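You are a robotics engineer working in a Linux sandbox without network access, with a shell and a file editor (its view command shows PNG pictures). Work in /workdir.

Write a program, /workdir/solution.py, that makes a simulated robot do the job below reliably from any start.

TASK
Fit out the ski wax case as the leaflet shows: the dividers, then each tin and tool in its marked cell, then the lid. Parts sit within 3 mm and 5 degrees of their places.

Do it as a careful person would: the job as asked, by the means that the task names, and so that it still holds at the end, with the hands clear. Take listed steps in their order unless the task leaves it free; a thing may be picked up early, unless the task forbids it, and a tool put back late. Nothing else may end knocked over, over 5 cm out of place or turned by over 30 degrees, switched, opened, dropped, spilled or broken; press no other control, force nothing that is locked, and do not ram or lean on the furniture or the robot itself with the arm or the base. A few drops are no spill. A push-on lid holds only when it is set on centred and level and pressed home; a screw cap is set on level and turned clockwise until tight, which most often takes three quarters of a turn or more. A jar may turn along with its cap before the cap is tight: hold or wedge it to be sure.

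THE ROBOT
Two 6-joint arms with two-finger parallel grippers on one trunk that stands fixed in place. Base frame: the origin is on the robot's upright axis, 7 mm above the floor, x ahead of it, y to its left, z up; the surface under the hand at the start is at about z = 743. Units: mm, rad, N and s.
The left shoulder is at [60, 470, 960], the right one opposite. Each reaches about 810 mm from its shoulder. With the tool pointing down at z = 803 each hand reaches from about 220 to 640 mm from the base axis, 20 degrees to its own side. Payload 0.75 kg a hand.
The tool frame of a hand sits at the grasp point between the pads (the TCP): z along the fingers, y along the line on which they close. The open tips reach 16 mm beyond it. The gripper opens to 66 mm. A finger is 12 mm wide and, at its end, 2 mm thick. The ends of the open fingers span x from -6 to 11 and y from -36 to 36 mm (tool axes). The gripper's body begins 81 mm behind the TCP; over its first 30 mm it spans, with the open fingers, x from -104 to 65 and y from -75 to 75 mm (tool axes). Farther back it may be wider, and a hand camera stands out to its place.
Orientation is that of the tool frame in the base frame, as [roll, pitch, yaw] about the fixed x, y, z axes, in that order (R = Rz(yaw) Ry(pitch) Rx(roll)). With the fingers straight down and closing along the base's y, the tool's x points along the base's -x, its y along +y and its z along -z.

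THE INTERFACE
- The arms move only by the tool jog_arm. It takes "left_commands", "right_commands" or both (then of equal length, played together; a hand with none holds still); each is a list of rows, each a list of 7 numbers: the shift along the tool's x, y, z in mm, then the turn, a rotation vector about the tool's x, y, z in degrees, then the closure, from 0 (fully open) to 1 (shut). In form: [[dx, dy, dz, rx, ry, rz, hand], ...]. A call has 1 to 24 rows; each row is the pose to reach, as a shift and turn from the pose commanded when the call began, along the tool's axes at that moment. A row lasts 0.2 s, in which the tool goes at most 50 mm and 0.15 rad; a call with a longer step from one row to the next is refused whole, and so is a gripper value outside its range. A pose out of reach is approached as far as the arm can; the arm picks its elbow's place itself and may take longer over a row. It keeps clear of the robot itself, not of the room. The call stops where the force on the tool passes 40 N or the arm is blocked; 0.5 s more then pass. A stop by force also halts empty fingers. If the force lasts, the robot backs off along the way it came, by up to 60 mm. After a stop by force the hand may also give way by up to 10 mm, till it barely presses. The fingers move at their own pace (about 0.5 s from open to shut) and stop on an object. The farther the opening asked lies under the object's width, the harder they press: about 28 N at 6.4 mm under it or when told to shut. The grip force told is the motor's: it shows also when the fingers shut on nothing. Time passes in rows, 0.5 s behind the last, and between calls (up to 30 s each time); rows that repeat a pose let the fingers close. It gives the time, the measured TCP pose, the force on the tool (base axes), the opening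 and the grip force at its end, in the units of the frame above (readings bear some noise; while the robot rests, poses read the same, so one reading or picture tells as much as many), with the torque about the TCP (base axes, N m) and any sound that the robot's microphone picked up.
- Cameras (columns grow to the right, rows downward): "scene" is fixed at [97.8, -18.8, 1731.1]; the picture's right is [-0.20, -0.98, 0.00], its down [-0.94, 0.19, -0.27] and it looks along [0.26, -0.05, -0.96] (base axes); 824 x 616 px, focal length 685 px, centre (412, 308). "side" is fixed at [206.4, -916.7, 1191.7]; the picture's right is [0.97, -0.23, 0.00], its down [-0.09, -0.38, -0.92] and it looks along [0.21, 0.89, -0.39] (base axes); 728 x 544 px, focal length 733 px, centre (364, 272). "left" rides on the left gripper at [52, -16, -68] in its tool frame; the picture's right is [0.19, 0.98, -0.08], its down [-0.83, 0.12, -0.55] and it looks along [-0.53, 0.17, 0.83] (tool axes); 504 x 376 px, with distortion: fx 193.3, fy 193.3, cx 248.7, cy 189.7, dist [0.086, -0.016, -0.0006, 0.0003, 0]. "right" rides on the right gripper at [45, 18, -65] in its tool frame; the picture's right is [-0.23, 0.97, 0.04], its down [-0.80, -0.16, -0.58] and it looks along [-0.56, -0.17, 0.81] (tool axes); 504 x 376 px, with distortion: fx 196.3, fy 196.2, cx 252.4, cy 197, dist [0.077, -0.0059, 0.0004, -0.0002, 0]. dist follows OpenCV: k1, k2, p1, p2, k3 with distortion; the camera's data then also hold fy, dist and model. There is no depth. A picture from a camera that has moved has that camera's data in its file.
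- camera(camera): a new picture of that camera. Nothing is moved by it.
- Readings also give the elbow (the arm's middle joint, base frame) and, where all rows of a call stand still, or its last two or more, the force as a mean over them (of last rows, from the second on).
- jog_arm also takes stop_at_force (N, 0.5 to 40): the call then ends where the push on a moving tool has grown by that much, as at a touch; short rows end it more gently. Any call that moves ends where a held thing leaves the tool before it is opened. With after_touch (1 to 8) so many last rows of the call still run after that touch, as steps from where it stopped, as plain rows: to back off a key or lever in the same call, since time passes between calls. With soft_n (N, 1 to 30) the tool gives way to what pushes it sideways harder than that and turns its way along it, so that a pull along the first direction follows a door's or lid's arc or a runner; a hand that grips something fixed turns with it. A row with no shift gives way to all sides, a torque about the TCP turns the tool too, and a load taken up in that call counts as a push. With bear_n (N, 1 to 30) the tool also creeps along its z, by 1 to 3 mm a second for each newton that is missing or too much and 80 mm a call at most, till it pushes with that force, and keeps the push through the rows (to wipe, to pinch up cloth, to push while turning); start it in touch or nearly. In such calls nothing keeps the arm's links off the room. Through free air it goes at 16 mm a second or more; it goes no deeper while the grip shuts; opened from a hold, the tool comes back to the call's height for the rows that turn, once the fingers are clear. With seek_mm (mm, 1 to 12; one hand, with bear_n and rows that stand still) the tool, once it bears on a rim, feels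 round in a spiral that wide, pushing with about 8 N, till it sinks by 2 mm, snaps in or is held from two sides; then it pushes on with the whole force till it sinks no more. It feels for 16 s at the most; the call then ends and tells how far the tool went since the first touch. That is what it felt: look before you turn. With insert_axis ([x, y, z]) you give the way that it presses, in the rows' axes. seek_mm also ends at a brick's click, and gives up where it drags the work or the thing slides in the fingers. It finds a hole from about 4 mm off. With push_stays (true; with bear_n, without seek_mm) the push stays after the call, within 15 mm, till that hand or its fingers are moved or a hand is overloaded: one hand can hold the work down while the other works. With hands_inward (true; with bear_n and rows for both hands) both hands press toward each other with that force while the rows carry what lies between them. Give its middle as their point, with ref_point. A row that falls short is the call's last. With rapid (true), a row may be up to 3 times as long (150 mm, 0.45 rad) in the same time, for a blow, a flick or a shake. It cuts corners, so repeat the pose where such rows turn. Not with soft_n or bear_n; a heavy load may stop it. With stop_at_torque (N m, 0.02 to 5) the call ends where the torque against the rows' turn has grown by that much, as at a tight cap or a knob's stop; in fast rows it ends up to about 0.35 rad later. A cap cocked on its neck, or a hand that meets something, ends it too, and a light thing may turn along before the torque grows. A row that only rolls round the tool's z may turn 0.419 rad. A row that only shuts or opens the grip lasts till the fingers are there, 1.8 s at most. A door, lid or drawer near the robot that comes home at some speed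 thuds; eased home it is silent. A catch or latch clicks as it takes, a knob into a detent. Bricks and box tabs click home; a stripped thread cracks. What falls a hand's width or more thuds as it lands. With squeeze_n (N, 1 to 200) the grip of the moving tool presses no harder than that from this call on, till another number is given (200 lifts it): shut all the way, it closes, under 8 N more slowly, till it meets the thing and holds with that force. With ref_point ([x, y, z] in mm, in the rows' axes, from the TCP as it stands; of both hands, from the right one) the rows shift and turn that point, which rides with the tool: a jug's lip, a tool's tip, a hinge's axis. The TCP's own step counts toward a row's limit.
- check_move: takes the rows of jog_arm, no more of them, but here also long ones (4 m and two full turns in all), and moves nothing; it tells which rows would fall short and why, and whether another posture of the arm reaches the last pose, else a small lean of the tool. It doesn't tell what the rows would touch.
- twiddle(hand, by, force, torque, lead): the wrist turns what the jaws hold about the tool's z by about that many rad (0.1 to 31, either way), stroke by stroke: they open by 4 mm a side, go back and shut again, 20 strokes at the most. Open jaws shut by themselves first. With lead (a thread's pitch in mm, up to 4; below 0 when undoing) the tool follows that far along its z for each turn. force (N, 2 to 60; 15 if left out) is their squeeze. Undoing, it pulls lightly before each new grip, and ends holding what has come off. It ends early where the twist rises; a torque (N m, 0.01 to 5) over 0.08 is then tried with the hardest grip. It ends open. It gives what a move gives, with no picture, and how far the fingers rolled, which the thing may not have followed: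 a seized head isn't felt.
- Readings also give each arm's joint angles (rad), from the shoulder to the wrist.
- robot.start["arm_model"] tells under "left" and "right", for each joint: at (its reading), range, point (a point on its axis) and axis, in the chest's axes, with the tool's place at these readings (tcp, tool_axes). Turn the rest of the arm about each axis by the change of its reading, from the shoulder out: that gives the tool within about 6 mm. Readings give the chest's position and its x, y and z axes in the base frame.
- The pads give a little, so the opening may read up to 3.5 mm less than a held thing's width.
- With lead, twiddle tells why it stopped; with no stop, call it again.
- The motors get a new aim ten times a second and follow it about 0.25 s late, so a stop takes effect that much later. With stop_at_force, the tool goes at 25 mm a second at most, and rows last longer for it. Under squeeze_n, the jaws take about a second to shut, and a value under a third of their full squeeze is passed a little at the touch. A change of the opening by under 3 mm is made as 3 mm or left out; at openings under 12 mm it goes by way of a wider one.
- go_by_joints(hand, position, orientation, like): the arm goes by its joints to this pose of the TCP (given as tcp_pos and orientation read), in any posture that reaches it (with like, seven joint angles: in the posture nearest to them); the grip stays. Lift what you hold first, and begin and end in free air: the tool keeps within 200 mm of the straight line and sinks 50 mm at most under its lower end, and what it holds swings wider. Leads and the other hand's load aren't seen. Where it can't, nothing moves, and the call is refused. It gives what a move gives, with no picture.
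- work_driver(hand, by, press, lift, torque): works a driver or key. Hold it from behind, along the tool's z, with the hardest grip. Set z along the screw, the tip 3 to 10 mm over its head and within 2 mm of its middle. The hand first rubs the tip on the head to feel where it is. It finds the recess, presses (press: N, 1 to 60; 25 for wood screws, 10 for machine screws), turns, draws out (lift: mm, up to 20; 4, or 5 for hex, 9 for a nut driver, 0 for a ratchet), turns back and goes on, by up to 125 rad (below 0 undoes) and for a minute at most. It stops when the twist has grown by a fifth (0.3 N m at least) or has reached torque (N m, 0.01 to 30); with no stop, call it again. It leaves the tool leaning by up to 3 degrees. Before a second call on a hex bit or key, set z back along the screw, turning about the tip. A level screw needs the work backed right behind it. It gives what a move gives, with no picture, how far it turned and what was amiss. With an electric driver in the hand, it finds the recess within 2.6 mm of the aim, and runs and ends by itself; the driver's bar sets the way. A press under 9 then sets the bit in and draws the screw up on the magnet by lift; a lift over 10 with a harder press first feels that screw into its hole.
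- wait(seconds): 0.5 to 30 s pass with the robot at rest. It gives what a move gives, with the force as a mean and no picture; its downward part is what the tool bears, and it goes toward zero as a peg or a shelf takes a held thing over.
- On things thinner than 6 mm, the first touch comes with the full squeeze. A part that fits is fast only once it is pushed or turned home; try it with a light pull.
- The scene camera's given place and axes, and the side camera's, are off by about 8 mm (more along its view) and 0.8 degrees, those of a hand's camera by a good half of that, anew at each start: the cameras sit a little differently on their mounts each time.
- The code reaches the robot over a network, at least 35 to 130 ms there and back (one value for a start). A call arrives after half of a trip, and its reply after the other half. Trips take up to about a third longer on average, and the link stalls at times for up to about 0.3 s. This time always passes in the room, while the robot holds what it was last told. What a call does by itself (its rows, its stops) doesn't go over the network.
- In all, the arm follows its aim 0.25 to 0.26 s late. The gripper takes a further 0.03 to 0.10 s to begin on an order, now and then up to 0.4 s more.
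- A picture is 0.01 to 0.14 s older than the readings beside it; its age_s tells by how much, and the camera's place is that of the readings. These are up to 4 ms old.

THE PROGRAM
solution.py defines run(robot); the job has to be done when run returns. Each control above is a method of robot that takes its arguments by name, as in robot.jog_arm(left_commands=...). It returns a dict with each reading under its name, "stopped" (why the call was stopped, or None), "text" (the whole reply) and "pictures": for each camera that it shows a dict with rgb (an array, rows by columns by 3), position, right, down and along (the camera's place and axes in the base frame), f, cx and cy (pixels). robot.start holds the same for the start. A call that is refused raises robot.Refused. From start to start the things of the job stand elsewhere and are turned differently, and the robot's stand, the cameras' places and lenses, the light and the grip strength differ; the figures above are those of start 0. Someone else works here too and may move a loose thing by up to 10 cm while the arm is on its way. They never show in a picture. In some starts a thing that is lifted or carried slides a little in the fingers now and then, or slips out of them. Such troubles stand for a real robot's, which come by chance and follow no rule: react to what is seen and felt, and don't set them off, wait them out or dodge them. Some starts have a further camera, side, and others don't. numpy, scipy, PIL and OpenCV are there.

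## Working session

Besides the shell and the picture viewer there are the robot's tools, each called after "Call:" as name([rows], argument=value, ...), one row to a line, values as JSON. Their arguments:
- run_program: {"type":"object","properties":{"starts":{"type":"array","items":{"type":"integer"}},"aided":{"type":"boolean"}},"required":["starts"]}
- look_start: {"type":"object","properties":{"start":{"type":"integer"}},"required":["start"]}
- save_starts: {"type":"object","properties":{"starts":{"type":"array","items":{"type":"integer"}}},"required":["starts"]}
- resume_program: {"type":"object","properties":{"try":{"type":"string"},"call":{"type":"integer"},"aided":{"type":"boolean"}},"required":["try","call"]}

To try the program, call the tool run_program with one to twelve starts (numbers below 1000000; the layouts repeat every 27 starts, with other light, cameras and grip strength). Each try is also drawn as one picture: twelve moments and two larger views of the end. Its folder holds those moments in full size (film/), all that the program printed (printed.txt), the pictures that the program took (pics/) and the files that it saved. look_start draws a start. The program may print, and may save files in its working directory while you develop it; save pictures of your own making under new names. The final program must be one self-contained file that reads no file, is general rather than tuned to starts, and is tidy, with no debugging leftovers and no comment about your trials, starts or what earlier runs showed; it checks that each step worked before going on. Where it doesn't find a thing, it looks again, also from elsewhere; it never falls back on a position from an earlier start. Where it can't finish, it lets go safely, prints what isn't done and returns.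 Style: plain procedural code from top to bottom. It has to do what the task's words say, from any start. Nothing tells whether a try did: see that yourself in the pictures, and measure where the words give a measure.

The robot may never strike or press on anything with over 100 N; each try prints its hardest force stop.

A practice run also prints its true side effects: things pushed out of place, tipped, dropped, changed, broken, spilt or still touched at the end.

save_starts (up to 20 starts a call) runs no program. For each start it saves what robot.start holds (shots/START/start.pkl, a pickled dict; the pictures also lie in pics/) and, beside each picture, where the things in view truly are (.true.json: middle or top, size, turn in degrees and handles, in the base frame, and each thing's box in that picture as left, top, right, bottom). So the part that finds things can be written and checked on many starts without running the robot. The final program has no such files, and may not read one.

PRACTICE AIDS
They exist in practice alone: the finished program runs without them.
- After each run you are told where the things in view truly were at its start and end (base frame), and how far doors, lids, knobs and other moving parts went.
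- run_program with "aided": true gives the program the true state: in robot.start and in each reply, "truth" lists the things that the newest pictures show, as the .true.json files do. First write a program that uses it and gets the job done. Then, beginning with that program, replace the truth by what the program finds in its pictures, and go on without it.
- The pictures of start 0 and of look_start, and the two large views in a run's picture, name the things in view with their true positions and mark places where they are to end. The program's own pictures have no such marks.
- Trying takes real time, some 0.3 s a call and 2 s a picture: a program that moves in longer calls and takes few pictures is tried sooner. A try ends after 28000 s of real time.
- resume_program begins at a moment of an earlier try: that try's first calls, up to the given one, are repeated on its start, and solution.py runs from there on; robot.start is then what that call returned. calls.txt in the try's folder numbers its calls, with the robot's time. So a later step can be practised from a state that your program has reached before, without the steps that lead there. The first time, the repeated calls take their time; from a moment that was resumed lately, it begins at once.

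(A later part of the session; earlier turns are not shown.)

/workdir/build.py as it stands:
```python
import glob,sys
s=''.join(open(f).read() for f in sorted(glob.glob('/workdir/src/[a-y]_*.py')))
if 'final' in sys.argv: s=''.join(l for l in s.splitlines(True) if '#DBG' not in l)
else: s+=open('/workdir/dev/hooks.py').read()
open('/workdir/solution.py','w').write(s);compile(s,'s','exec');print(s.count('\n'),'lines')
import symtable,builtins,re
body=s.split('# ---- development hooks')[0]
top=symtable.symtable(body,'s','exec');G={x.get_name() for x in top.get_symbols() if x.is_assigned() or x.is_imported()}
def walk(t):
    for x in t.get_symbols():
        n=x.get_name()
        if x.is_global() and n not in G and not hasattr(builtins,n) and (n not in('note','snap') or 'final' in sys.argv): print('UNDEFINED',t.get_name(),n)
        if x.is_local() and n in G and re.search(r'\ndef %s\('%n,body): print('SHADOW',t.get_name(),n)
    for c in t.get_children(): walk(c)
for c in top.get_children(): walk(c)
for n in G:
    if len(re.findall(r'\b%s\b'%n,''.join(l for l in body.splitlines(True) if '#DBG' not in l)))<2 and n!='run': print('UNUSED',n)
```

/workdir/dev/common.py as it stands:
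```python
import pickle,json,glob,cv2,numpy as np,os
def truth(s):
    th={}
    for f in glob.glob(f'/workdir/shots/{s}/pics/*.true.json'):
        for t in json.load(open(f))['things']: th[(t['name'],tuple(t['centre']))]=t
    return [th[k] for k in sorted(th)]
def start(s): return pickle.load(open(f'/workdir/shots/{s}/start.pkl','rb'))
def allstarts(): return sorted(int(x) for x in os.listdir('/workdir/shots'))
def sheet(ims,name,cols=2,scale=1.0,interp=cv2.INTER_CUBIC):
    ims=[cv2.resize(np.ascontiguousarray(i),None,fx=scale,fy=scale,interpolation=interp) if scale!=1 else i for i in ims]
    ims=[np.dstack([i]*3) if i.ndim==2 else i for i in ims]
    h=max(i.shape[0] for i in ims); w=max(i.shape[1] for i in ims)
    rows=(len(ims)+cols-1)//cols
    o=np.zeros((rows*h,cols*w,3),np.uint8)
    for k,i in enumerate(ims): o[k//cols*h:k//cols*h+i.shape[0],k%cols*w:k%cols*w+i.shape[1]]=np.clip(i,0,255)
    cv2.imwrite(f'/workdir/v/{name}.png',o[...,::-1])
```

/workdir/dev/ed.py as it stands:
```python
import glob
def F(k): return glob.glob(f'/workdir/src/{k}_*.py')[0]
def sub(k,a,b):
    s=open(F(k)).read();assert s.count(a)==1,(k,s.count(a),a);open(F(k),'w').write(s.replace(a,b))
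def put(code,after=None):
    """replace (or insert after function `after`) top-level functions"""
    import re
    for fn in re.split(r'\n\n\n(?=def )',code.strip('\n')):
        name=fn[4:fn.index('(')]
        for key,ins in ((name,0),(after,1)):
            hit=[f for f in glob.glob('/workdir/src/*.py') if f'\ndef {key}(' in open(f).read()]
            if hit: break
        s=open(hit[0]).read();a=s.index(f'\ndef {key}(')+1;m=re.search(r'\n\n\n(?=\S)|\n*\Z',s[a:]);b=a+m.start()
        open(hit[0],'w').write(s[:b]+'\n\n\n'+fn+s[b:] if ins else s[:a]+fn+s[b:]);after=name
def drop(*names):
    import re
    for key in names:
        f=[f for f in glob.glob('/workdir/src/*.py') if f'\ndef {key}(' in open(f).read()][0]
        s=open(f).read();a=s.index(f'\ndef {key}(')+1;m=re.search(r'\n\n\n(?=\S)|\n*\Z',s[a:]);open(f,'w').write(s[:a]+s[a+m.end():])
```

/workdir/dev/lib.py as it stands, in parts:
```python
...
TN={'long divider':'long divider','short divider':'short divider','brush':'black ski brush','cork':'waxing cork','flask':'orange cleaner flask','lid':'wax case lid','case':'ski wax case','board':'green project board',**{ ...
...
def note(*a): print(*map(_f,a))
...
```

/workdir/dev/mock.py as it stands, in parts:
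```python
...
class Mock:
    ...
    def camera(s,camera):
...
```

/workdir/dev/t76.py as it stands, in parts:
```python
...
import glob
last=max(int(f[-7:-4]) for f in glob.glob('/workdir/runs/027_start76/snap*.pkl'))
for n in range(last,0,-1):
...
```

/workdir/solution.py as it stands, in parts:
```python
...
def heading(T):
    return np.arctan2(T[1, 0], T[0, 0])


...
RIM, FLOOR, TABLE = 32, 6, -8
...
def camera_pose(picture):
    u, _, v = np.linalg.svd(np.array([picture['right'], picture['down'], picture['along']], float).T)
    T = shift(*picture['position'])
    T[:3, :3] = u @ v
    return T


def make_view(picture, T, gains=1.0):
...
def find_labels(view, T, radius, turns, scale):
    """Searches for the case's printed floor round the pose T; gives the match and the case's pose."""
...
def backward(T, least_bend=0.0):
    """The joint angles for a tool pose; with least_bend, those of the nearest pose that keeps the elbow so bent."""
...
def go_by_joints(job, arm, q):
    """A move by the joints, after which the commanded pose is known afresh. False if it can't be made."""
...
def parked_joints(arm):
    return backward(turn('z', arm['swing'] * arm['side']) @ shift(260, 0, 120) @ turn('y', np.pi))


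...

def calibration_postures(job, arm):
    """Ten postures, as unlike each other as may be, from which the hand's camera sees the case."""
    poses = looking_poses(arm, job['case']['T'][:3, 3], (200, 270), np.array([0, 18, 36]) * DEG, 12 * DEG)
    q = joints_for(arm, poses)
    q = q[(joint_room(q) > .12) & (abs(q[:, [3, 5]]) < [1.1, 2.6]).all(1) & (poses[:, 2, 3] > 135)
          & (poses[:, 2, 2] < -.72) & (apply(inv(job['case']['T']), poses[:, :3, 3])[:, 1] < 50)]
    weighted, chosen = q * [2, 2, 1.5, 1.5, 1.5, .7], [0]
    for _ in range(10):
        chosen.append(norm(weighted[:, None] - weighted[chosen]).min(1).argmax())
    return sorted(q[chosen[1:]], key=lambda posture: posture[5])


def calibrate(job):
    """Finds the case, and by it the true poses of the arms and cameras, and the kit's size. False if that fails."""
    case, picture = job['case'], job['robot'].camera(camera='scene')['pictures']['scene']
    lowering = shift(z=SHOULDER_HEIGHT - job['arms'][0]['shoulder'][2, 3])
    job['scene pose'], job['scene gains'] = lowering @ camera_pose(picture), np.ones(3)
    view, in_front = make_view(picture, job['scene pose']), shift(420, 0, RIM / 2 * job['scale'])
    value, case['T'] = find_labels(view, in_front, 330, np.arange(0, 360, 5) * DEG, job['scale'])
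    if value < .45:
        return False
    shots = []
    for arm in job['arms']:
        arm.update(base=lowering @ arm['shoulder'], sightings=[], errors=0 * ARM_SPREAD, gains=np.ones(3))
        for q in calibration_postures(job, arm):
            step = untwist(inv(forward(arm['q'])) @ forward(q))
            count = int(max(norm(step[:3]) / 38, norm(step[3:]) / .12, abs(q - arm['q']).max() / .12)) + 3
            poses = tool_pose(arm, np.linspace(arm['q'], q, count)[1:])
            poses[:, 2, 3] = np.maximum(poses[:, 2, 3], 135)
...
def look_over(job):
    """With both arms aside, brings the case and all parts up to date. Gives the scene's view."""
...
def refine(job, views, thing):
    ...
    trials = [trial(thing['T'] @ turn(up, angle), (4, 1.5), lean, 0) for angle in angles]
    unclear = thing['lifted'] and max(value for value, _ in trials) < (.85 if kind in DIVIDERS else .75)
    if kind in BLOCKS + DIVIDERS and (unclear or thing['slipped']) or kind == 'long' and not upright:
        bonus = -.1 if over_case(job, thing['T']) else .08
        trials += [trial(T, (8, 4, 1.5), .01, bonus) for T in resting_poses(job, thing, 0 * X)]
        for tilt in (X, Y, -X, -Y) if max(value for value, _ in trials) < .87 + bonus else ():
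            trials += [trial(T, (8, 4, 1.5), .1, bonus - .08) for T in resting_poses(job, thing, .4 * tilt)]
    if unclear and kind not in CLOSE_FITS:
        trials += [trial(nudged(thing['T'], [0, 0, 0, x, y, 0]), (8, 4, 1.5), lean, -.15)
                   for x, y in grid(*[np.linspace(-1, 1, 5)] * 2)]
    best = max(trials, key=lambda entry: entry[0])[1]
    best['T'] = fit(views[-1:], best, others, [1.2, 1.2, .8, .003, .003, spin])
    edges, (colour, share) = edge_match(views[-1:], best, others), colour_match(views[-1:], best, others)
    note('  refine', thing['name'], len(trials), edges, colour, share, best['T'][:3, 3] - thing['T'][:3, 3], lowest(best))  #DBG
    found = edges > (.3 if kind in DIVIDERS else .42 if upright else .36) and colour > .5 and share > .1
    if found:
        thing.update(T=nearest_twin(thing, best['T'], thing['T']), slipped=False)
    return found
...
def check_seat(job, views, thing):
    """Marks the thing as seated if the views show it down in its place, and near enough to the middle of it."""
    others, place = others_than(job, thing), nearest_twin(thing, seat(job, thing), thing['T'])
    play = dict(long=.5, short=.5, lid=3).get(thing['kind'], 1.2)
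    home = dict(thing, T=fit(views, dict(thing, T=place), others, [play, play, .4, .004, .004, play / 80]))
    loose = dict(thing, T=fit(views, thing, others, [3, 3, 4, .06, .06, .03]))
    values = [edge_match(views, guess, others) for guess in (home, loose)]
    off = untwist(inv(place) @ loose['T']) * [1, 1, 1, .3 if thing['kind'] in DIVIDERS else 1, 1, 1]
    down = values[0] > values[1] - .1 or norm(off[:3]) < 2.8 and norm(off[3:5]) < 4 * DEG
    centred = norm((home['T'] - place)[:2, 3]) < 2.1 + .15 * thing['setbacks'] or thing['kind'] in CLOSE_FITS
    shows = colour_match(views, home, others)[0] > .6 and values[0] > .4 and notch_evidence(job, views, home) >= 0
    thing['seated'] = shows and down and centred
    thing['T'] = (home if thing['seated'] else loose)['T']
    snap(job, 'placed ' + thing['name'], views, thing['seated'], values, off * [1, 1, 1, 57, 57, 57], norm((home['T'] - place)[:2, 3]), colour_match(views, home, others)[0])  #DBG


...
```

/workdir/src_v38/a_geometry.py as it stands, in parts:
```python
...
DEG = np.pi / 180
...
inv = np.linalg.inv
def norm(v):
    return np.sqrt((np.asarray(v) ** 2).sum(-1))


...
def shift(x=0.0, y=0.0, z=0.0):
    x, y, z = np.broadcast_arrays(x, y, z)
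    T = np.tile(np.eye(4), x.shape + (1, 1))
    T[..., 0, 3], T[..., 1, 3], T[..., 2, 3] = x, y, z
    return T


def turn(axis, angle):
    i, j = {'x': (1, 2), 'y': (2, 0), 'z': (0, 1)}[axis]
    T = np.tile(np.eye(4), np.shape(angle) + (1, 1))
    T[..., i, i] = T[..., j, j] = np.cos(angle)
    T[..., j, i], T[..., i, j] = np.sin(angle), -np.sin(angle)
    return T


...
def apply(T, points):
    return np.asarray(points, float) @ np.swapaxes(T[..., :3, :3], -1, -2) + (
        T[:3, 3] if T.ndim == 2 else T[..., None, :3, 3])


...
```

Call:
run_program(starts=[132,133,134,135,136,137,138,139,140,141,142,145], aided=true)

```text
start 132: the program ran to its end; ended at 1053 s after 670 calls; force stops 0; side effects: none; picture: runs/036_start132/film.png
truly, at the start (base frame, mm): long divider middle [281.0, 117.0, 774.0], turned 80.0 degrees; short divider middle [368.0, 102.0, 774.0], turned -100.0 degrees; long divider middle [324.0, 109.0, 774.0], turned 80.0 degrees; short divider middle [411.0, 94.0, 774.0], turned 80.0 degrees; white wax tin middle [539.0, 119.0, 788.0], turned -123.0 degrees; green wax tin middle [468.0, 55.0, 788.0], turned 86.0 degrees; blue wax tin middle [647.0, 120.0, 780.0], turned 116.0 degrees; purple wax tin middle [459.0, 126.0, 788.0], turned -156.0 degrees; red wax tin middle [509.0, 10.0, 788.0], turned 123.0 degrees; yellow wax tin middle [459.0, 4.0, 788.0], turned -159.0 degrees; waxing cork middle [477.0, -97.0, 786.0], turned -100.0 degrees; black ski brush middle [458.0, -204.0, 786.0], turned -100.0 degrees; orange cleaner flask middle [220.0, -264.0, 788.0], turned 76.0 degrees; wax case lid middle [347.0, -362.0, 804.0], turned 101.0 degrees; ski wax case middle [322.0, -125.0, 777.0], turned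 -100.0 degrees; green project board middle [356.0, -131.0, 762.0], turned -100.0 degrees
truly, at the end (base frame, mm): long divider middle [304.0, -116.0, 780.0], turned -100.0 degrees; short divider middle [333.0, -79.0, 780.0], turned -10.0 degrees; long divider middle [347.0, -124.0, 780.0], turned -100.0 degrees; short divider middle [325.0, -123.0, 780.0], turned -10.0 degrees; white wax tin middle [380.0, -66.0, 794.0], turned -137.0 degrees; green wax tin middle [336.0, -56.0, 794.0], turned 115.0 degrees; blue wax tin middle [293.0, -50.0, 794.0], turned 102.0 degrees; purple wax tin middle [372.0, -110.0, 794.0], turned -126.0 degrees; red wax tin middle [327.0, -102.0, 794.0], turned 124.0 degrees; yellow wax tin middle [286.0, -93.0, 794.0], turned 170.0 degrees; waxing cork middle [361.0, -172.0, 792.0], turned -100.0 degrees; black ski brush middle [274.0, -156.0, 792.0], turned -101.0 degrees; orange cleaner flask middle [317.0, -164.0, 794.0], turned 80.0 degrees; wax case lid middle [324.0, -120.0, 810.0], turned 80.0 degrees
The case is fitted out and closed.

start 133: the program ran to its end; ended at 1367 s after 890 calls; force stops 0; side effects: none; picture: runs/036_start133/film.png
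truly, at the start (base frame, mm): long divider middle [381.0, 119.0, 773.0], turned 96.0 degrees; short divider middle [464.0, 128.0, 773.0], turned 96.0 degrees; long divider middle [432.0, 109.0, 773.0], turned 103.0 degrees; short divider middle [505.0, 132.0, 773.0], turned 96.0 degrees; white wax tin middle [652.0, 222.0, 778.0], turned -54.0 degrees; green wax tin middle [597.0, 91.0, 786.0], turned -162.0 degrees; blue wax tin middle [551.0, 126.0, 786.0], turned -36.0 degrees; purple wax tin middle [546.0, 60.0, 786.0], turned 44.0 degrees; red wax tin middle [620.0, 134.0, 786.0], turned -104.0 degrees; yellow wax tin middle [563.0, 199.0, 786.0], turned -120.0 degrees; waxing cork middle [615.0, -23.0, 784.0], turned -84.0 degrees; black ski brush middle [627.0, -124.0, 784.0], turned -84.0 degrees; orange cleaner flask middle [371.0, -301.0, 783.0], turned 117.0 degrees; wax case lid middle [556.0, -310.0, 801.0], turned -169.0 degrees; ski wax case middle [483.0, -89.0, 775.0], turned -84.0 degrees; green project board middle [515.0, -85.0, 761.0], turned -84.0 degrees
truly, at the end (base frame, mm): long divider middle [460.0, -89.0, 778.0], turned -83.0 degrees; short divider middle [476.0, -48.0, 778.0], turned 7.0 degrees; long divider middle [501.0, -84.0, 778.0], turned -83.0 degrees; short divider middle [481.0, -89.0, 778.0], turned 7.0 degrees; white wax tin middle [515.0, -23.0, 791.0], turned -84.0 degrees; green wax tin middle [473.0, -27.0, 791.0], turned -177.0 degrees; blue wax tin middle [433.0, -32.0, 791.0], turned -51.0 degrees; purple wax tin middle [520.0, -65.0, 791.0], turned -20.0 degrees; red wax tin middle [478.0, -69.0, 791.0], turned 135.0 degrees; yellow wax tin middle [437.0, -73.0, 791.0], turned -150.0 degrees; waxing cork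 middle [527.0, -123.0, 789.0], turned -83.0 degrees; black ski brush middle [446.0, -133.0, 789.0], turned -83.0 degrees; orange cleaner flask middle [487.0, -128.0, 792.0], turned -82.0 degrees; wax case lid middle [482.0, -87.0, 807.0], turned -83.0 degrees
The case is fitted out and closed.

start 134: the program ran to its end; ended at 1162 s after 762 calls; force stops 0; side effects: none; picture: runs/036_start134/film.png
truly, at the start (base frame, mm): long divider middle [358.0, 106.0, 765.0], turned 90.0 degrees; short divider middle [444.0, 105.0, 765.0], turned 90.0 degrees; long divider middle [401.0, 105.0, 765.0], turned 90.0 degrees; short divider middle [486.0, 105.0, 765.0], turned 90.0 degrees; white wax tin middle [691.0, 155.0, 771.0], turned 71.0 degrees; green wax tin middle [596.0, 27.0, 778.0], turned -118.0 degrees; blue wax tin middle [602.0, 75.0, 778.0], turned -146.0 degrees; purple wax tin middle [529.0, 58.0, 778.0], turned -23.0 degrees; red wax tin middle [591.0, 168.0, 778.0], turned -8.0 degrees; yellow wax tin middle [538.0, 170.0, 778.0], turned 46.0 degrees; waxing cork middle [581.0, -66.0, 776.0], turned -90.0 degrees; black ski brush middle [580.0, -170.0, 776.0], turned -90.0 degrees; orange cleaner flask middle [308.0, -209.0, 776.0], turned 121.0 degrees; wax case lid middle [544.0, -364.0, 794.0], turned 128.0 degrees; ski wax case middle [438.0, -117.0, 768.0], turned -90.0 degrees; green project board middle [471.0, -118.0, 753.0], turned -90.0 degrees
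truly, at the end (base frame, mm): long divider middle [419.0, -115.0, 771.0], turned -91.0 degrees; short divider middle [441.0, -117.0, 771.0], turned -1.0 degrees; long divider middle [462.0, -115.0, 771.0], turned -91.0 degrees; short divider middle [441.0, -75.0, 771.0], turned 179.0 degrees; white wax tin middle [483.0, -54.0, 784.0], turned 53.0 degrees; green wax tin middle [442.0, -54.0, 784.0], turned -85.0 degrees; blue wax tin middle [398.0, -52.0, 784.0], turned -149.0 degrees; purple wax tin middle [484.0, -99.0, 784.0], turned 37.0 degrees; red wax tin middle [440.0, -97.0, 784.0], turned 20.0 degrees; yellow wax tin middle [397.0, -96.0, 784.0], turned 17.0 degrees; waxing cork middle [482.0, -157.0, 782.0], turned -90.0 degrees; black ski brush middle [398.0, -157.0, 782.0], turned 89.0 degrees; orange cleaner flask middle [440.0, -158.0, 784.0], turned 89.0 degrees; wax case lid middle [440.0, -114.0, 800.0], turned 90.0 degrees
The case is fitted out and closed.

start 135: the program ran to its end; ended at 1116 s after 705 calls; force stops 0; side effects: none; picture: runs/036_start135/film.png
truly, at the start (base frame, mm): long divider middle [324.0, 127.0, 764.0], turned 82.0 degrees; short divider middle [385.0, 117.0, 764.0], turned 85.0 degrees; long divider middle [361.0, 117.0, 764.0], turned 90.0 degrees; short divider middle [450.0, 117.0, 764.0], turned 90.0 degrees; white wax tin middle [497.0, 18.0, 778.0], turned 168.0 degrees; green wax tin middle [644.0, 135.0, 770.0], turned -119.0 degrees; blue wax tin middle [577.0, 172.0, 778.0], turned -75.0 degrees; purple wax tin middle [563.0, 17.0, 778.0], turned 110.0 degrees; red wax tin middle [555.0, 113.0, 778.0], turned 141.0 degrees; yellow wax tin middle [487.0, 126.0,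 778.0], turned 169.0 degrees; waxing cork middle [548.0, -63.0, 776.0], turned -90.0 degrees; black ski brush middle [547.0, -172.0, 776.0], turned -90.0 degrees; orange cleaner flask middle [312.0, -429.0, 778.0], turned 101.0 degrees; wax case lid middle [454.0, -386.0, 795.0], turned 0.0 degrees; ski wax case middle [399.0, -116.0, 767.0], turned -90.0 degrees; green project board middle [434.0, -116.0, 752.0], turned -90.0 degrees
truly, at the end (base frame, mm): long divider middle [378.0, -114.0, 770.0], turned -90.0 degrees; short divider middle [400.0, -117.0, 770.0], turned 0.0 degrees; long divider middle [422.0, -114.0, 770.0], turned -90.0 degrees; short divider middle [400.0, -72.0, 770.0], turned 180.0 degrees; white wax tin middle [445.0, -51.0, 784.0], turned 154.0 degrees; green wax tin middle [401.0, -50.0, 784.0], turned -92.0 degrees; blue wax tin middle [355.0, -50.0, 784.0], turned -43.0 degrees; purple wax tin middle [445.0, -96.0, 784.0], turned 151.0 degrees; red wax tin middle [401.0, -96.0, 784.0], turned 171.0 degrees; yellow wax tin middle [355.0, -94.0, 784.0], turned 151.0 degrees; waxing cork middle [444.0, -159.0, 782.0], turned 89.0 degrees; black ski brush middle [355.0, -158.0, 782.0], turned -90.0 degrees; orange cleaner flask middle [399.0, -159.0, 784.0], turned 89.0 degrees; wax case lid middle [400.0, -115.0, 801.0], turned 89.0 degrees
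The case is fitted out and closed.

start 136: the program ran to its end; ended at 1198 s after 747 calls; force stops 0; side effects: none; picture: runs/036_start136/film.png
truly, at the start (base frame, mm): long divider middle [258.0, 112.0, 762.0], turned 94.0 degrees; short divider middle [341.0, 117.0, 762.0], turned 94.0 degrees; long divider middle [317.0, 101.0, 762.0], turned 88.0 degrees; short divider middle [390.0, 129.0, 763.0], turned 86.0 degrees; white wax tin middle [495.0, 106.0, 775.0], turned 161.0 degrees; green wax tin middle [636.0, 172.0, 767.0], turned 51.0 degrees; blue wax tin middle [449.0, 182.0, 775.0], turned -104.0 degrees; purple wax tin middle [485.0, 44.0, 775.0], turned 34.0 degrees; red wax tin middle [440.0, 101.0, 775.0], turned -134.0 degrees; yellow wax tin middle [417.0, 55.0, 775.0], turned -15.0 degrees; waxing cork middle [486.0, -41.0, 773.0], turned -86.0 degrees; black ski brush middle [492.0, -143.0, 773.0], turned -86.0 degrees; orange cleaner flask middle [279.0, -330.0, 775.0], turned 175.0 degrees; wax case lid middle [442.0, -308.0, 790.0], turned 91.0 degrees; ski wax case middle [350.0, -101.0, 764.0], turned -86.0 degrees; green project board middle [383.0, -99.0, 750.0], turned -86.0 degrees
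truly, at the end (base frame, mm): long divider middle [371.0, -97.0, 767.0], turned -86.0 degrees; short divider middle [347.0, -59.0, 767.0], turned 4.0 degrees; long divider middle [329.0, -99.0, 767.0], turned -86.0 degrees; short divider middle [350.0, -100.0, 767.0], turned -176.0 degrees; white wax tin middle [386.0, -35.0, 780.0], turned 118.0 degrees; green wax tin middle [346.0, -38.0, 780.0], turned 96.0 degrees; blue wax tin middle [304.0, -41.0, 780.0], turned -90.0 degrees; purple wax tin middle [390.0, -77.0, 780.0], turned -14.0 degrees; red wax tin middle [348.0, -81.0, 780.0], turned 164.0 degrees; yellow wax tin middle [307.0, -82.0, 780.0], turned 17.0 degrees; waxing cork middle [394.0, -137.0, 778.0], turned -85.0 degrees; black ski brush middle [312.0, -143.0, 778.0], turned -86.0 degrees; orange cleaner flask middle [352.0, -139.0, 781.0], turned 94.0 degrees; wax case lid middle [350.0, -98.0, 796.0], turned 94.0 degrees
The case is fitted out and closed.

start 137: the program ran to its end; ended at 994 s after 638 calls; force stops 0; side effects: none; picture: runs/036_start137/film.png
truly, at the start (base frame, mm): long divider middle [308.0, 192.0, 772.0], turned 92.0 degrees; short divider middle [395.0, 196.0, 772.0], turned 92.0 degrees; long divider middle [339.0, 201.0, 772.0], turned 91.0 degrees; short divider middle [438.0, 197.0, 772.0], turned 92.0 degrees; white wax tin middle [485.0, 175.0, 786.0], turned -48.0 degrees; green wax tin middle [526.0, 125.0, 786.0], turned -162.0 degrees; blue wax tin middle [555.0, 259.0, 786.0], turned -87.0 degrees; purple wax tin middle [542.0, 195.0, 786.0], turned -72.0 degrees; red wax tin middle [467.0, 258.0, 786.0], turned -45.0 degrees; yellow wax tin middle [643.0, 277.0,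 778.0], turned 14.0 degrees; waxing cork middle [541.0, 28.0, 784.0], turned -88.0 degrees; black ski brush middle [545.0, -78.0, 784.0], turned -88.0 degrees; orange cleaner flask middle [287.0, -83.0, 786.0], turned -101.0 degrees; wax case lid middle [467.0, -255.0, 802.0], turned 85.0 degrees; ski wax case middle [399.0, -31.0, 775.0], turned -88.0 degrees; green project board middle [433.0, -29.0, 760.0], turned -88.0 degrees
truly, at the end (base frame, mm): long divider middle [420.0, -30.0, 778.0], turned -88.0 degrees; short divider middle [397.0, 9.0, 778.0], turned -178.0 degrees; long divider middle [377.0, -32.0, 778.0], turned -88.0 degrees; short divider middle [399.0, -34.0, 778.0], turned -178.0 degrees; white wax tin middle [439.0, 33.0, 791.0], turned -74.0 degrees; green wax tin middle [396.0, 31.0, 791.0], turned -158.0 degrees; blue wax tin middle [353.0, 29.0, 791.0], turned -43.0 degrees; purple wax tin middle [441.0, -11.0, 791.0], turned -119.0 degrees; red wax tin middle [396.0, -11.0, 791.0], turned -61.0 degrees; yellow wax tin middle [354.0, -14.0, 791.0], turned 88.0 degrees; waxing cork middle [443.0, -73.0, 790.0], turned -87.0 degrees; black ski brush middle [356.0, -76.0, 790.0], turned -88.0 degrees; orange cleaner flask middle [399.0, -75.0, 792.0], turned -88.0 degrees; wax case lid middle [399.0, -31.0, 808.0], turned 92.0 degrees
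The case is fitted out and closed.

start 138: the program ran to its end; ended at 995 s after 659 calls; force stops 0; side effects: none; picture: runs/036_start138/film.png
truly, at the start (base frame, mm): long divider middle [310.0, 137.0, 761.0], turned 92.0 degrees; short divider middle [394.0, 140.0, 761.0], turned 92.0 degrees; long divider middle [352.0, 139.0, 761.0], turned 92.0 degrees; short divider middle [417.0, 149.0, 761.0], turned 90.0 degrees; white wax tin middle [688.0, 178.0, 766.0], turned -30.0 degrees; green wax tin middle [486.0, 198.0, 774.0], turned -178.0 degrees; blue wax tin middle [548.0, 187.0, 774.0], turned -112.0 degrees; purple wax tin middle [542.0, 117.0, 774.0], turned -4.0 degrees; red wax tin middle [518.0, 67.0, 774.0], turned 85.0 degrees; yellow wax tin middle [480.0, 125.0, 774.0], turned 150.0 degrees; waxing cork middle [534.0, -22.0, 772.0], turned -88.0 degrees; black ski brush middle [538.0, -125.0, 772.0], turned -88.0 degrees; orange cleaner flask middle [306.0, -299.0, 774.0], turned -5.0 degrees; wax case lid middle [470.0, -299.0, 789.0], turned -170.0 degrees; ski wax case middle [397.0, -78.0, 763.0], turned -88.0 degrees; green project board middle [429.0, -77.0, 749.0], turned -88.0 degrees
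truly, at the end (base frame, mm): long divider middle [377.0, -80.0, 766.0], turned -88.0 degrees; short divider middle [398.0, -81.0, 766.0], turned 2.0 degrees; long divider middle [419.0, -78.0, 766.0], turned -88.0 degrees; short divider middle [396.0, -39.0, 766.0], turned -178.0 degrees; white wax tin middle [436.0, -17.0, 779.0], turned -28.0 degrees; green wax tin middle [395.0, -18.0, 779.0], turned -175.0 degrees; blue wax tin middle [354.0, -20.0, 779.0], turned -110.0 degrees; purple wax tin middle [439.0, -58.0, 779.0], turned 10.0 degrees; red wax tin middle [396.0, -60.0, 779.0], turned 86.0 degrees; yellow wax tin middle [355.0, -62.0, 779.0], turned 136.0 degrees; waxing cork middle [441.0, -121.0, 777.0], turned -88.0 degrees; black ski brush middle [358.0, -123.0, 777.0], turned 92.0 degrees; orange cleaner flask middle [399.0, -120.0, 780.0], turned -88.0 degrees; wax case lid middle [399.0, -79.0, 795.0], turned -88.0 degrees
The case is fitted out and closed.

start 139: the program ran to its end; ended at 976 s after 633 calls; force stops 0; side effects: none; picture: runs/036_start139/film.png
truly, at the start (base frame, mm): long divider middle [281.0, 78.0, 761.0], turned 83.0 degrees; short divider middle [354.0, 69.0, 761.0], turned 80.0 degrees; long divider middle [311.0, 77.0, 761.0], turned 80.0 degrees; short divider middle [398.0, 61.0, 761.0], turned 80.0 degrees; white wax tin middle [505.0, 41.0, 774.0], turned -99.0 degrees; green wax tin middle [514.0, 88.0, 774.0], turned 167.0 degrees; blue wax tin middle [585.0, 46.0, 767.0], turned -1.0 degrees; purple wax tin middle [446.0, -31.0, 774.0], turned 112.0 degrees; red wax tin middle [495.0, -18.0, 774.0], turned -81.0 degrees; yellow wax tin middle [448.0, 34.0, 774.0],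 turned 108.0 degrees; waxing cork middle [463.0, -131.0, 772.0], turned -100.0 degrees; black ski brush middle [444.0, -237.0, 772.0], turned -100.0 degrees; orange cleaner flask middle [213.0, -390.0, 775.0], turned -103.0 degrees; wax case lid middle [331.0, -395.0, 791.0], turned 92.0 degrees; ski wax case leaflet middle [612.0, -212.0, 867.0], turned -100.0 degrees; green project board middle [342.0, -164.0, 748.0], turned -100.0 degrees
truly, at the end (base frame, mm): long divider middle [329.0, -161.0, 767.0], turned -100.0 degrees; short divider middle [307.0, -160.0, 767.0], turned -10.0 degrees; long divider middle [285.0, -154.0, 767.0], turned -100.0 degrees; short divider middle [314.0, -117.0, 767.0], turned 170.0 degrees; white wax tin middle [361.0, -102.0, 780.0], turned -67.0 degrees; green wax tin middle [317.0, -94.0, 780.0], turned 170.0 degrees; blue wax tin middle [273.0, -85.0, 780.0], turned -15.0 degrees; purple wax tin middle [352.0, -147.0, 780.0], turned 117.0 degrees; red wax tin middle [309.0, -139.0, 780.0], turned -93.0 degrees; yellow wax tin middle [266.0, -130.0, 780.0], turned 91.0 degrees; waxing cork middle [343.0, -210.0, 778.0], turned -100.0 degrees; black ski brush middle [256.0, -195.0, 778.0], turned -100.0 degrees; orange cleaner flask middle [299.0, -201.0, 781.0], turned -100.0 degrees; wax case lid middle [307.0, -158.0, 797.0], turned 80.0 degrees
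The case is fitted out and closed.

start 140: the program ran to its end; ended at 1265 s after 753 calls; force stops 0; side effects: none; picture: runs/036_start140/film.png
truly, at the start (base frame, mm): long divider middle [334.0, 104.0, 769.0], turned 80.0 degrees; short divider middle [418.0, 89.0, 768.0], turned 64.0 degrees; long divider middle [359.0, 108.0, 769.0], turned 81.0 degrees; short divider middle [460.0, 81.0, 768.0], turned 80.0 degrees; white wax tin middle [625.0, 67.0, 774.0], turned -108.0 degrees; green wax tin middle [561.0, 22.0, 782.0], turned -43.0 degrees; blue wax tin middle [553.0, 111.0, 782.0], turned -170.0 degrees; purple wax tin middle [687.0, 68.0, 774.0], turned 119.0 degrees; red wax tin middle [496.0, 27.0, 782.0], turned 125.0 degrees; yellow wax tin middle [533.0, 66.0, 782.0], turned -114.0 degrees; waxing cork middle [524.0, -104.0, 780.0], turned -100.0 degrees; black ski brush middle [506.0, -207.0, 780.0], turned -100.0 degrees; orange cleaner flask middle [257.0, -368.0, 782.0], turned -46.0 degrees; wax case lid middle [387.0, -362.0, 798.0], turned 94.0 degrees; ski wax case middle [374.0, -131.0, 771.0], turned -100.0 degrees; green project board middle [407.0, -137.0, 757.0], turned -100.0 degrees
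truly, at the end (base frame, mm): long divider middle [354.0, -125.0, 774.0], turned -100.0 degrees; short divider middle [375.0, -131.0, 774.0], turned -10.0 degrees; long divider middle [397.0, -133.0, 774.0], turned -100.0 degrees; short divider middle [383.0, -90.0, 774.0], turned 170.0 degrees; white wax tin middle [429.0, -76.0, 788.0], turned -125.0 degrees; green wax tin middle [386.0, -68.0, 788.0], turned -40.0 degrees; blue wax tin middle [344.0, -61.0, 788.0], turned -140.0 degrees; purple wax tin middle [421.0, -118.0, 788.0], turned 30.0 degrees; red wax tin middle [379.0, -112.0, 788.0], turned 171.0 degrees; yellow wax tin middle [336.0, -103.0, 788.0], turned 157.0 degrees; waxing cork middle [410.0, -179.0, 786.0], turned -100.0 degrees; black ski brush middle [324.0, -164.0, 786.0], turned -100.0 degrees; orange cleaner flask middle [367.0, -171.0, 788.0], turned -100.0 degrees; wax case lid middle [375.0, -130.0, 804.0], turned 80.0 degrees
The case is fitted out and closed.

start 141: the program ran to its end; ended at 1105 s after 705 calls; force stops 0; side effects: none; picture: runs/036_start141/film.png
truly, at the start (base frame, mm): long divider middle [308.0, 102.0, 761.0], turned 83.0 degrees; short divider middle [394.0, 92.0, 761.0], turned 83.0 degrees; long divider middle [351.0, 97.0, 761.0], turned 83.0 degrees; short divider middle [421.0, 99.0, 761.0], turned 76.0 degrees; white wax tin middle [529.0, 31.0, 775.0], turned -159.0 degrees; green wax tin middle [519.0, 147.0, 775.0], turned 55.0 degrees; blue wax tin middle [653.0, 112.0, 767.0], turned -38.0 degrees; purple wax tin middle [497.0, 78.0, 775.0], turned 53.0 degrees; red wax tin middle [464.0, 21.0, 775.0], turned 34.0 degrees; yellow wax tin middle [545.0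, 81.0, 775.0], turned 150.0 degrees; waxing cork middle [511.0, -96.0, 773.0], turned -97.0 degrees; black ski brush middle [498.0, -201.0, 773.0], turned -97.0 degrees; orange cleaner flask middle [247.0, -388.0, 775.0], turned -8.0 degrees; wax case lid middle [409.0, -405.0, 791.0], turned -3.0 degrees; ski wax case middle [362.0, -131.0, 764.0], turned -97.0 degrees; green project board middle [395.0, -135.0, 749.0], turned -97.0 degrees
truly, at the end (base frame, mm): long divider middle [345.0, -123.0, 767.0], turned -96.0 degrees; short divider middle [366.0, -128.0, 767.0], turned -6.0 degrees; long divider middle [388.0, -127.0, 767.0], turned -96.0 degrees; short divider middle [371.0, -85.0, 767.0], turned 174.0 degrees; white wax tin middle [416.0, -67.0, 780.0], turned -143.0 degrees; green wax tin middle [371.0, -63.0, 780.0], turned 55.0 degrees; blue wax tin middle [329.0, -58.0, 780.0], turned -38.0 degrees; purple wax tin middle [412.0, -112.0, 780.0], turned -18.0 degrees; red wax tin middle [367.0, -107.0, 780.0], turned 21.0 degrees; yellow wax tin middle [324.0, -101.0, 780.0], turned 137.0 degrees; waxing cork middle [405.0, -172.0, 779.0], turned -95.0 degrees; black ski brush middle [319.0, -163.0, 779.0], turned -96.0 degrees; orange cleaner flask middle [362.0, -169.0, 781.0], turned -96.0 degrees; wax case lid middle [367.0, -125.0, 797.0], turned 84.0 degrees
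The case is fitted out and closed.

start 142: the program ran to its end; ended at 1190 s after 767 calls; force stops 0; side effects: none; picture: runs/036_start142/film.png
truly, at the start (base frame, mm): long divider middle [289.0, 162.0, 773.0], turned 77.0 degrees; short divider middle [373.0, 149.0, 773.0], turned 95.0 degrees; long divider middle [329.0, 145.0, 773.0], turned 95.0 degrees; short divider middle [417.0, 153.0, 773.0], turned 95.0 degrees; white wax tin middle [512.0, 111.0, 787.0], turned -49.0 degrees; green wax tin middle [471.0, 212.0, 787.0], turned -177.0 degrees; blue wax tin middle [631.0, 192.0, 779.0], turned -117.0 degrees; purple wax tin middle [539.0, 154.0, 787.0], turned -169.0 degrees; red wax tin middle [460.0, 67.0, 787.0], turned -150.0 degrees; yellow wax tin middle [452.0, 168.0, 787.0], turned 150.0 degrees; waxing cork middle [530.0, -16.0, 785.0], turned -85.0 degrees; black ski brush middle [539.0, -124.0, 785.0], turned -85.0 degrees; orange cleaner flask middle [298.0, -262.0, 787.0], turned -103.0 degrees; wax case lid middle [483.0, -345.0, 803.0], turned 64.0 degrees; ski wax case middle [387.0, -82.0, 776.0], turned -85.0 degrees; green project board middle [422.0, -79.0, 761.0], turned -85.0 degrees
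truly, at the end (base frame, mm): long divider middle [363.0, -79.0, 779.0], turned -86.0 degrees; short divider middle [385.0, -81.0, 779.0], turned 4.0 degrees; long divider middle [407.0, -76.0, 779.0], turned -86.0 degrees; short divider middle [382.0, -36.0, 779.0], turned -176.0 degrees; white wax tin middle [424.0, -11.0, 793.0], turned -126.0 degrees; green wax tin middle [380.0, -14.0, 793.0], turned -124.0 degrees; blue wax tin middle [338.0, -17.0, 793.0], turned -52.0 degrees; purple wax tin middle [428.0, -54.0, 793.0], turned 176.0 degrees; red wax tin middle [383.0, -59.0, 793.0], turned -151.0 degrees; yellow wax tin middle [339.0, -62.0, 793.0], turned 86.0 degrees; waxing cork middle [432.0, -120.0, 791.0], turned -86.0 degrees; black ski brush middle [343.0, -124.0, 791.0], turned 93.0 degrees; orange cleaner flask middle [388.0, -122.0, 793.0], turned -86.0 degrees; wax case lid middle [386.0, -77.0, 809.0], turned 94.0 degrees
The case is fitted out and closed.

start 145: the program ran to its end; ended at 1183 s after 751 calls; force stops 0; side effects: none; picture: runs/036_start145/film.png
truly, at the start (base frame, mm): long divider middle [355.0, 48.0, 773.0], turned 83.0 degrees; short divider middle [439.0, 38.0, 773.0], turned 83.0 degrees; long divider middle [397.0, 43.0, 773.0], turned 83.0 degrees; short divider middle [468.0, 41.0, 773.0], turned 80.0 degrees; white wax tin middle [586.0, 41.0, 786.0], turned -107.0 degrees; green wax tin middle [572.0, -29.0, 786.0], turned 89.0 degrees; blue wax tin middle [521.0, 9.0, 786.0], turned -92.0 degrees; purple wax tin middle [536.0, 88.0, 786.0], turned -74.0 degrees; red wax tin middle [656.0, 66.0, 778.0], turned 176.0 degrees; yellow wax tin middle [530.0, -48.0, 786.0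], turned -121.0 degrees; waxing cork middle [556.0, -148.0, 784.0], turned -97.0 degrees; black ski brush middle [544.0, -251.0, 784.0], turned -97.0 degrees; orange cleaner flask middle [334.0, -334.0, 786.0], turned -128.0 degrees; wax case lid middle [457.0, -418.0, 802.0], turned -112.0 degrees; ski wax case middle [409.0, -183.0, 775.0], turned -97.0 degrees; green project board middle [442.0, -187.0, 761.0], turned -97.0 degrees
truly, at the end (base frame, mm): long divider middle [430.0, -185.0, 778.0], turned -96.0 degrees; short divider middle [409.0, -185.0, 778.0], turned 174.0 degrees; long divider middle [388.0, -180.0, 778.0], turned -96.0 degrees; short divider middle [414.0, -143.0, 778.0], turned -6.0 degrees; white wax tin middle [458.0, -127.0, 792.0], turned -119.0 degrees; green wax tin middle [416.0, -123.0, 792.0], turned 65.0 degrees; blue wax tin middle [374.0, -117.0, 792.0], turned -120.0 degrees; purple wax tin middle [453.0, -170.0, 792.0], turned -105.0 degrees; red wax tin middle [411.0, -165.0, 792.0], turned 178.0 degrees; yellow wax tin middle [369.0, -161.0, 792.0], turned -63.0 degrees; waxing cork middle [448.0, -229.0, 790.0], turned 84.0 degrees; black ski brush middle [362.0, -220.0, 790.0], turned -96.0 degrees; orange cleaner flask middle [404.0, -224.0, 792.0], turned -96.0 degrees; wax case lid middle [409.0, -183.0, 808.0], turned -96.0 degrees
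The case is fitted out and closed.
```

```bash
cd /workdir/dev; python sm.py 036; python score.py 036
```

```text
132: cal20/0.74 lon lon lon sho sho<stuck>~ whi gre!UNSEATED#58 gre blu pur red yel cor bru{-1,10,-8°}{-0,-3,8°}{-1,0,5°}~~ fla lid | 1052s 17min
133: cal20/0.81 lon lon lon*(10)<stuck>{0,2,-6°} lon sho* sho sho* sho whi gre blu red?#79 yel pur* pur red* red bru*(13){0,-1,-7°} bru cor*(19){4,2,17°} cor fla lid | 1367s 22min
134: cal20/0.78 lon lon lon* lon sho* sho{1,4,3°} sho* sho{1,2,-4°}~ blu whi gre pur yel red* red cor bru fla lid | 1161s 19min
135: cal19/0.62 lon<stuck>{0,-1,-7°} lon sho sho whi gre blu pur yel red* red cor bru fla lid~ | 1116s 18min
136: cal20/0.66 lon lon lon sho~ sho*<stuck>{-1,-2,18°} sho whi gre blu pur yel red* red cor bru fla lid~~ | 1198s 20min
137: cal20/0.68 lon lon sho sho whi gre blu pur red yel cor bru{2,-1,-4°}~ fla lid | 993s 16min
138: cal20/0.76 lon lon lon~ sho sho* sho whi gre blu pur red yel cor bru fla lid | 994s 16min
139: cal20/0.75 lon lon~ lon sho sho whi{1,4,1°} gre blu pur red yel cor bru fla lid | 976s 16min
140: cal20/0.59 lon lon lon sho sho whi gre blu red<STOPPED><LOST> red yel* yel pur*(12) pur cor bru fla{4,-0,-12°}~ lid | 1265s 20min
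141: cal20/0.68 lon lon lon~~ sho~~ sho~~~~ whi gre blu pur red yel cor bru fla lid | 1105s 19min
142: cal19/0.62 lon lon~~ sho{-1,-1,6°}~~~ sho whi gre blu pur red yel* yel bru cor fla lid~ | 1190s 21min
145: cal20/0.59 lon lon~ lon~~ sho sho gre?#44 blu whi gre yel pur* pur red*(11) red cor bru{-1,7,1°} fla<STOPPED><LOST> fla lid | 1182s 19min
132 case moves: 2 | | lon0.7 lon0.3 sho1.0 sho0.5 whi0.8 gre1.7 blu0.5 pur1.2 red1.6 yel1.2 cor0.9 bru0.2 fla0.7 lid1.0
133 case moves: 1 | red wa#079:70/0° red wa#080:26/0° | lon0.6 lon0.8 sho0.8 sho0.5 whi0.4 gre1.0 blu1.0 yel1.2 pur1.0 red0.8 bru1.4 cor0.5 fla1.0 lid1.0
134 case moves: 2 | | lon0.8 lon0.5 sho0.7 sho0.8 blu2.0 whi1.8 gre0.1 pur1.7 yel1.8 red1.4 cor1.5 bru0.4 fla0.5 lid1.4
135 case moves: 1 | | lon0.3 lon0.3 sho0.4 sho0.0 whi1.0 gre1.0 blu0.5 pur1.4 yel0.8 red1.6 cor0.7 bru0.7 fla1.1 lid1.0
136 case moves: 2 | white #034:3/0° blue w#034:3/0° red wa#034:3/0° | lon0.5 lon0.5 sho0.3 sho0.8 whi1.5 gre0.4 blu0.4 pur0.3 yel0.9 red1.3 cor0.6 bru0.8 fla1.1 lid0.0
137 case moves: 0 | | lon0.5 lon0.6 sho0.7 sho0.2 whi1.2 gre0.8 blu0.8 pur0.6 red2.7 yel1.2 cor0.8 bru1.3 fla1.7 lid0.0
138 case moves: 1 | | lon0.3 lon0.3 sho1.1 sho0.8 whi1.9 gre1.3 blu0.4 pur1.4 red1.6 yel0.6 cor1.6 bru0.8 fla1.0 lid1.0
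139 case moves: 2 | | lon0.2 lon0.9 sho0.3 sho1.0 whi1.3 gre1.8 blu3.0 pur2.0 red1.3 yel1.5 cor0.6 bru1.1 fla0.7 lid0.0
140 case moves: 1 | | lon1.0 lon0.3 sho0.3 sho1.0 whi0.2 gre0.9 blu0.5 red1.3 yel1.1 pur0.4 cor0.8 bru2.5 fla1.6 lid1.4
141 case moves: 3 | | lon0.6 lon0.6 sho0.2 sho0.7 whi1.0 gre2.5 blu1.7 pur1.1 red2.1 yel2.1 cor0.7 bru0.7 fla1.1 lid0.0
142 case moves: 2 | | lon0.5 lon0.6 sho0.3 sho1.1 whi0.9 gre0.7 blu1.7 pur0.8 red1.3 yel1.2 bru0.9 cor1.9 fla0.8 lid1.0
145 case moves: 0 | green #044:30/0° | lon1.1 lon1.2 sho0.5 sho1.1 blu0.9 whi0.7 gre0.8 yel1.0 pur1.5 red1.0 cor0.8 bru1.5 fla2.0 lid1.0
```

```bash
cd /workdir/dev; ls ../runs/036_start139 | grep -v snap; cat ../runs/036_start139/printed.txt | cut -c1-200; grep ' placed ' ../runs/036_start139/log.txt | cut -c1-120; cat > t90.py <<'E'
from lib import *
# true moves of seated things relative to the case, after they were seated
for d in sorted(glob.glob('/workdir/runs/03[046]_start*')):
    first={};o=[]
    for f in sorted(glob.glob(d+'/snap*.pkl')):
        job,tag,V,tr=pickle.load(open(f,'rb'));c=[t for t in tr or [] if t['name']=='ski wax case']
        if not c: continue
        for q in job['parts'][4:13]:
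            t=[t for t in tr if t['name']==TN[q['name']]]
            if not q['seated']: first.pop(q['name'],0)
            elif t:
                p=np.subtract(t[0]['centre'],c[0]['centre'])[:2];first.setdefault(q['name'],(p,c[0]['yaw']))
                if first[q['name']][1]!=c[0]['yaw']: first[q['name']]=(p,c[0]['yaw'])
                if norm(p-first[q['name']][0])>2.1: o.append('%s#%s(%s)%s'%(q['name'][:3],f[-7:-4],tag,(p-first[q['name']][0]).astype(int)));first[q['name']]=(p,c[0]['yaw'])
    if o: print(d[-12:],*o)
E
python t90.py
```

```text
calls.txt
film
film.png
log.txt
pics
printed.txt
solution.py
The case is fitted out and closed.
#12 c106 t189 placed long divider True (0.85 0.85) [0.2 0.5 -0.4 0.6 0.3 0.1] 0.28 0.97
#21 c150 t264 placed long divider True (0.87 0.87) [0.2 -0.2 -0.1 0.3 0.2 0.1] 0.45 0.99
#30 c196 t338 placed short divider True (0.83 0.83) [0.4 -1.4 -0.0 -1.3 -0.1 0.0] 0.60 1.00
#40 c244 t405 placed short divider True (0.83 0.81) [-0.7 -1.0 -0.2 -1.0 -0.1 0.4] 0.57 1.00
#48 c281 t460 placed white tin True (0.61 0.71) [-1.2 -0.4 0.8 0.3 -2.4 -0.0] 1.62 0.97
#56 c316 t513 placed green tin True (0.75 0.82) [-0.4 0.7 -0.3 0.5 -1.9 -0.7] 1.36 0.98
#64 c354 t571 placed blue tin True (0.82 0.83) [-1.3 0.1 -0.4 0.3 -1.3 0.6] 1.84 1.00
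#72 c397 t632 placed purple tin True (0.91 0.94) [-1.3 0.9 -0.5 0.0 0.9 -0.6] 1.32 0.96
#80 c432 t686 placed red tin True (0.70 0.82) [-0.5 -0.1 -0.7 -0.1 -1.3 0.2] 0.95 0.99
#88 c470 t741 placed yellow tin True (0.94 0.91) [-0.7 0.7 -0.1 0.6 -1.8 -0.5] 1.29 0.96
#96 c505 t793 placed cork True (0.82 0.84) [-0.7 -0.3 -0.3 -0.3 -0.1 -0.0] 0.78 0.98
#104 c539 t845 placed brush True (0.79 0.80) [-1.4 -0.9 -1.3 -0.7 0.4 -0.7] 1.32 0.85
#112 c576 t898 placed flask True (0.78 0.87) [0.4 0.6 -0.2 2.3 -0.5 0.3] 0.39 0.99
#122 c629 t964 placed lid True (0.75 0.74) [0.4 0.4 -1.1 0.2 -0.2 -0.2] 0.39 0.93
030_start105 gre#114(placed brush)[2 1]
036_start137 red#093(placed cork)[-2  1]
036_start140 bru#127(placed flask)[-2  1]
```

```bash
cd /workdir/dev; cat > t91.py <<'E'
from lib import *
R=[]
for d in sorted(glob.glob('/workdir/runs/03[046]_start*')):
    E={};M={}
    for f in sorted(glob.glob(d+'/snap*.pkl')):
        job,tag,V,tr=pickle.load(open(f,'rb'));c=[t for t in tr or [] if t['name']=='ski wax case']
        if not c: continue
        c=c[0];C=shift(*c['centre'])@turn('z',c['yaw']*DEG);k=c['size'][0]/203
        for q in job['parts'][4:13]:
            t=[t for t in tr if t['name']==TN[q['name']]]
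            if not q['seated']: E[q['name']]={}
            elif t:
                e=apply(inv(C),t[0]['centre'])[:2]-np.multiply(q['cell'],k);E[q['name']][tuple(e)]=e
                M[q['name']]=apply(inv(job['case']['T']),q['T'][:3,3])[:2]-np.multiply(q['cell'],job['scale'])
    for n in M:
        if E[n]: R.append((d[-3:],n,np.mean(list(E[n].values()),0),M[n],len(E[n])))
for r in R:
    if norm(r[2])>2.2: note(*r)
for n in sorted({r[1] for r in R}):
    T=np.array([r[2] for r in R if r[1]==n]);M=np.array([r[3] for r in R if r[1]==n]);note(n,len(T),'true',T.mean(0),T.std(0),'meas',M.mean(0),M.std(0),'diff',(T-M).std(0))
E
python t91.py
```

```text
101 green tin [1.2 -2.5] [-0.0 -2.1] 1
108 white tin [-0.5 -2.2] [-0.5 -1.1] 3
112 cork [2.0 -1.6] [1.1 -1.0] 1
122 red tin [-1.3 -1.8] [-1.2 -0.9] 1
125 flask [1.6 -1.8] [1.0 -1.5] 2
126 flask [-0.3 -2.5] [0.3 -1.6] 1
127 purple tin [-2.2 -0.2] [-1.7 -0.1] 2
127 cork [0.1 2.4] [-0.1 2.1] 2
139 blue tin [-1.8 -1.4] [-1.4 -1.2] 3
blue tin 35 true [-0.3 -0.6] [0.7 0.7] meas [-0.4 -0.5] [0.5 0.5] diff [0.4 0.5]
brush 33 true [0.2 0.1] [0.6 0.8] meas [0.4 0.2] [0.5 0.5] diff [0.4 0.5]
cork 35 true [0.1 -0.1] [0.9 0.8] meas [0.0 -0.0] [0.6 0.6] diff [0.5 0.5]
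flask 33 true [0.1 -0.7] [0.7 0.6] meas [0.1 -0.3] [0.5 0.6] diff [0.4 0.5]
green tin 35 true [-0.1 -0.5] [0.7 0.9] meas [-0.3 -0.4] [0.6 0.9] diff [0.3 0.4]
purple tin 35 true [-0.1 -0.4] [0.9 0.6] meas [-0.3 -0.2] [0.7 0.5] diff [0.4 0.3]
red tin 35 true [-0.0 -0.4] [1.0 0.8] meas [-0.1 -0.2] [0.7 0.5] diff [0.4 0.5]
white tin 35 true [-0.2 -0.6] [0.7 0.7] meas [-0.4 -0.5] [0.5 0.6] diff [0.4 0.5]
yellow tin 35 true [-0.1 -0.3] [0.7 0.7] meas [-0.4 -0.2] [0.6 0.6] diff [0.4 0.4]
```

```bash
cd /workdir/dev; cat > e88.py <<'E'
from ed import *
import re
sub('g',"< 2.1 + .15 * thing['setbacks']","< 1.9 + .15 * thing['setbacks']")
put('''
def spot_case(job, picture, lowering):
    """A rough pose of the case, from the scene's picture or else from a hand's camera. None if none shows it."""
    in_front, turns = shift(420, 0, RIM / 2 * job['scale']), np.arange(0, 360, 5) * DEG
    for arm in [None] + job['arms']:
        if arm:
            go_by_joints(job, arm, backward(turn('z', -.9 * arm['side']) @ shift(380, 0, 90) @ turn('y', np.pi)))
            picture = job['robot'].camera(camera=arm['name'])['pictures'][arm['name']]
            arm['parked'] = go_by_joints(job, arm, parked_joints(arm))
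        value, T = find_labels(make_view(picture, lowering @ camera_pose(picture)), in_front, 330, turns, job['scale'])
        note('spot_case', value, T[:3, 3], heading(T) / DEG)  #DBG
        if value > .45:
            return T
    return None
''','calibration_postures')
sub('f',"""    view, in_front = make_view(picture, job['scene pose']), shift(420, 0, RIM / 2 * job['scale'])
    value, case['T'] = find_labels(view, in_front, 330, np.arange(0, 360, 5) * DEG, job['scale'])
    if value < .45:
""","""    case['T'] = spot_case(job, picture, lowering)
    if case['T'] is None:
""")
for k in 'fg':
    s=open(F(k)).read();s=re.sub(r'\btrials\b','options',re.sub(r'\btrial\b','rated',s));open(F(k),'w').write(s)
sub('g',"""lean, -.15)
                   for x, y""","""lean, -.15)
                    for x, y""")
E
python e88.py; cd ..; python build.py final; awk 'length>120' solution.py; python build.py; cat >> solution.py <<'E'
_sc=spot_case
def spot_case(job,picture,lowering): return _sc(job,dict(picture,rgb=np.asarray(picture['rgb'])[::-1,:,::-1]*0+np.random.default_rng(0).integers(90,110,np.shape(picture['rgb'])).astype('u1')),lowering)
def fit_out(job):
    look_over(job);print([round(float(t['match']),2) for t in job['parts']])
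E
```

```text
1847 lines
        options += [rated(swing * Y + skew, 4.5, .12, drop) for swing, drop in grid(np.linspace(-.6, .6, 5), [0, 8, 16])]
1911 lines
```

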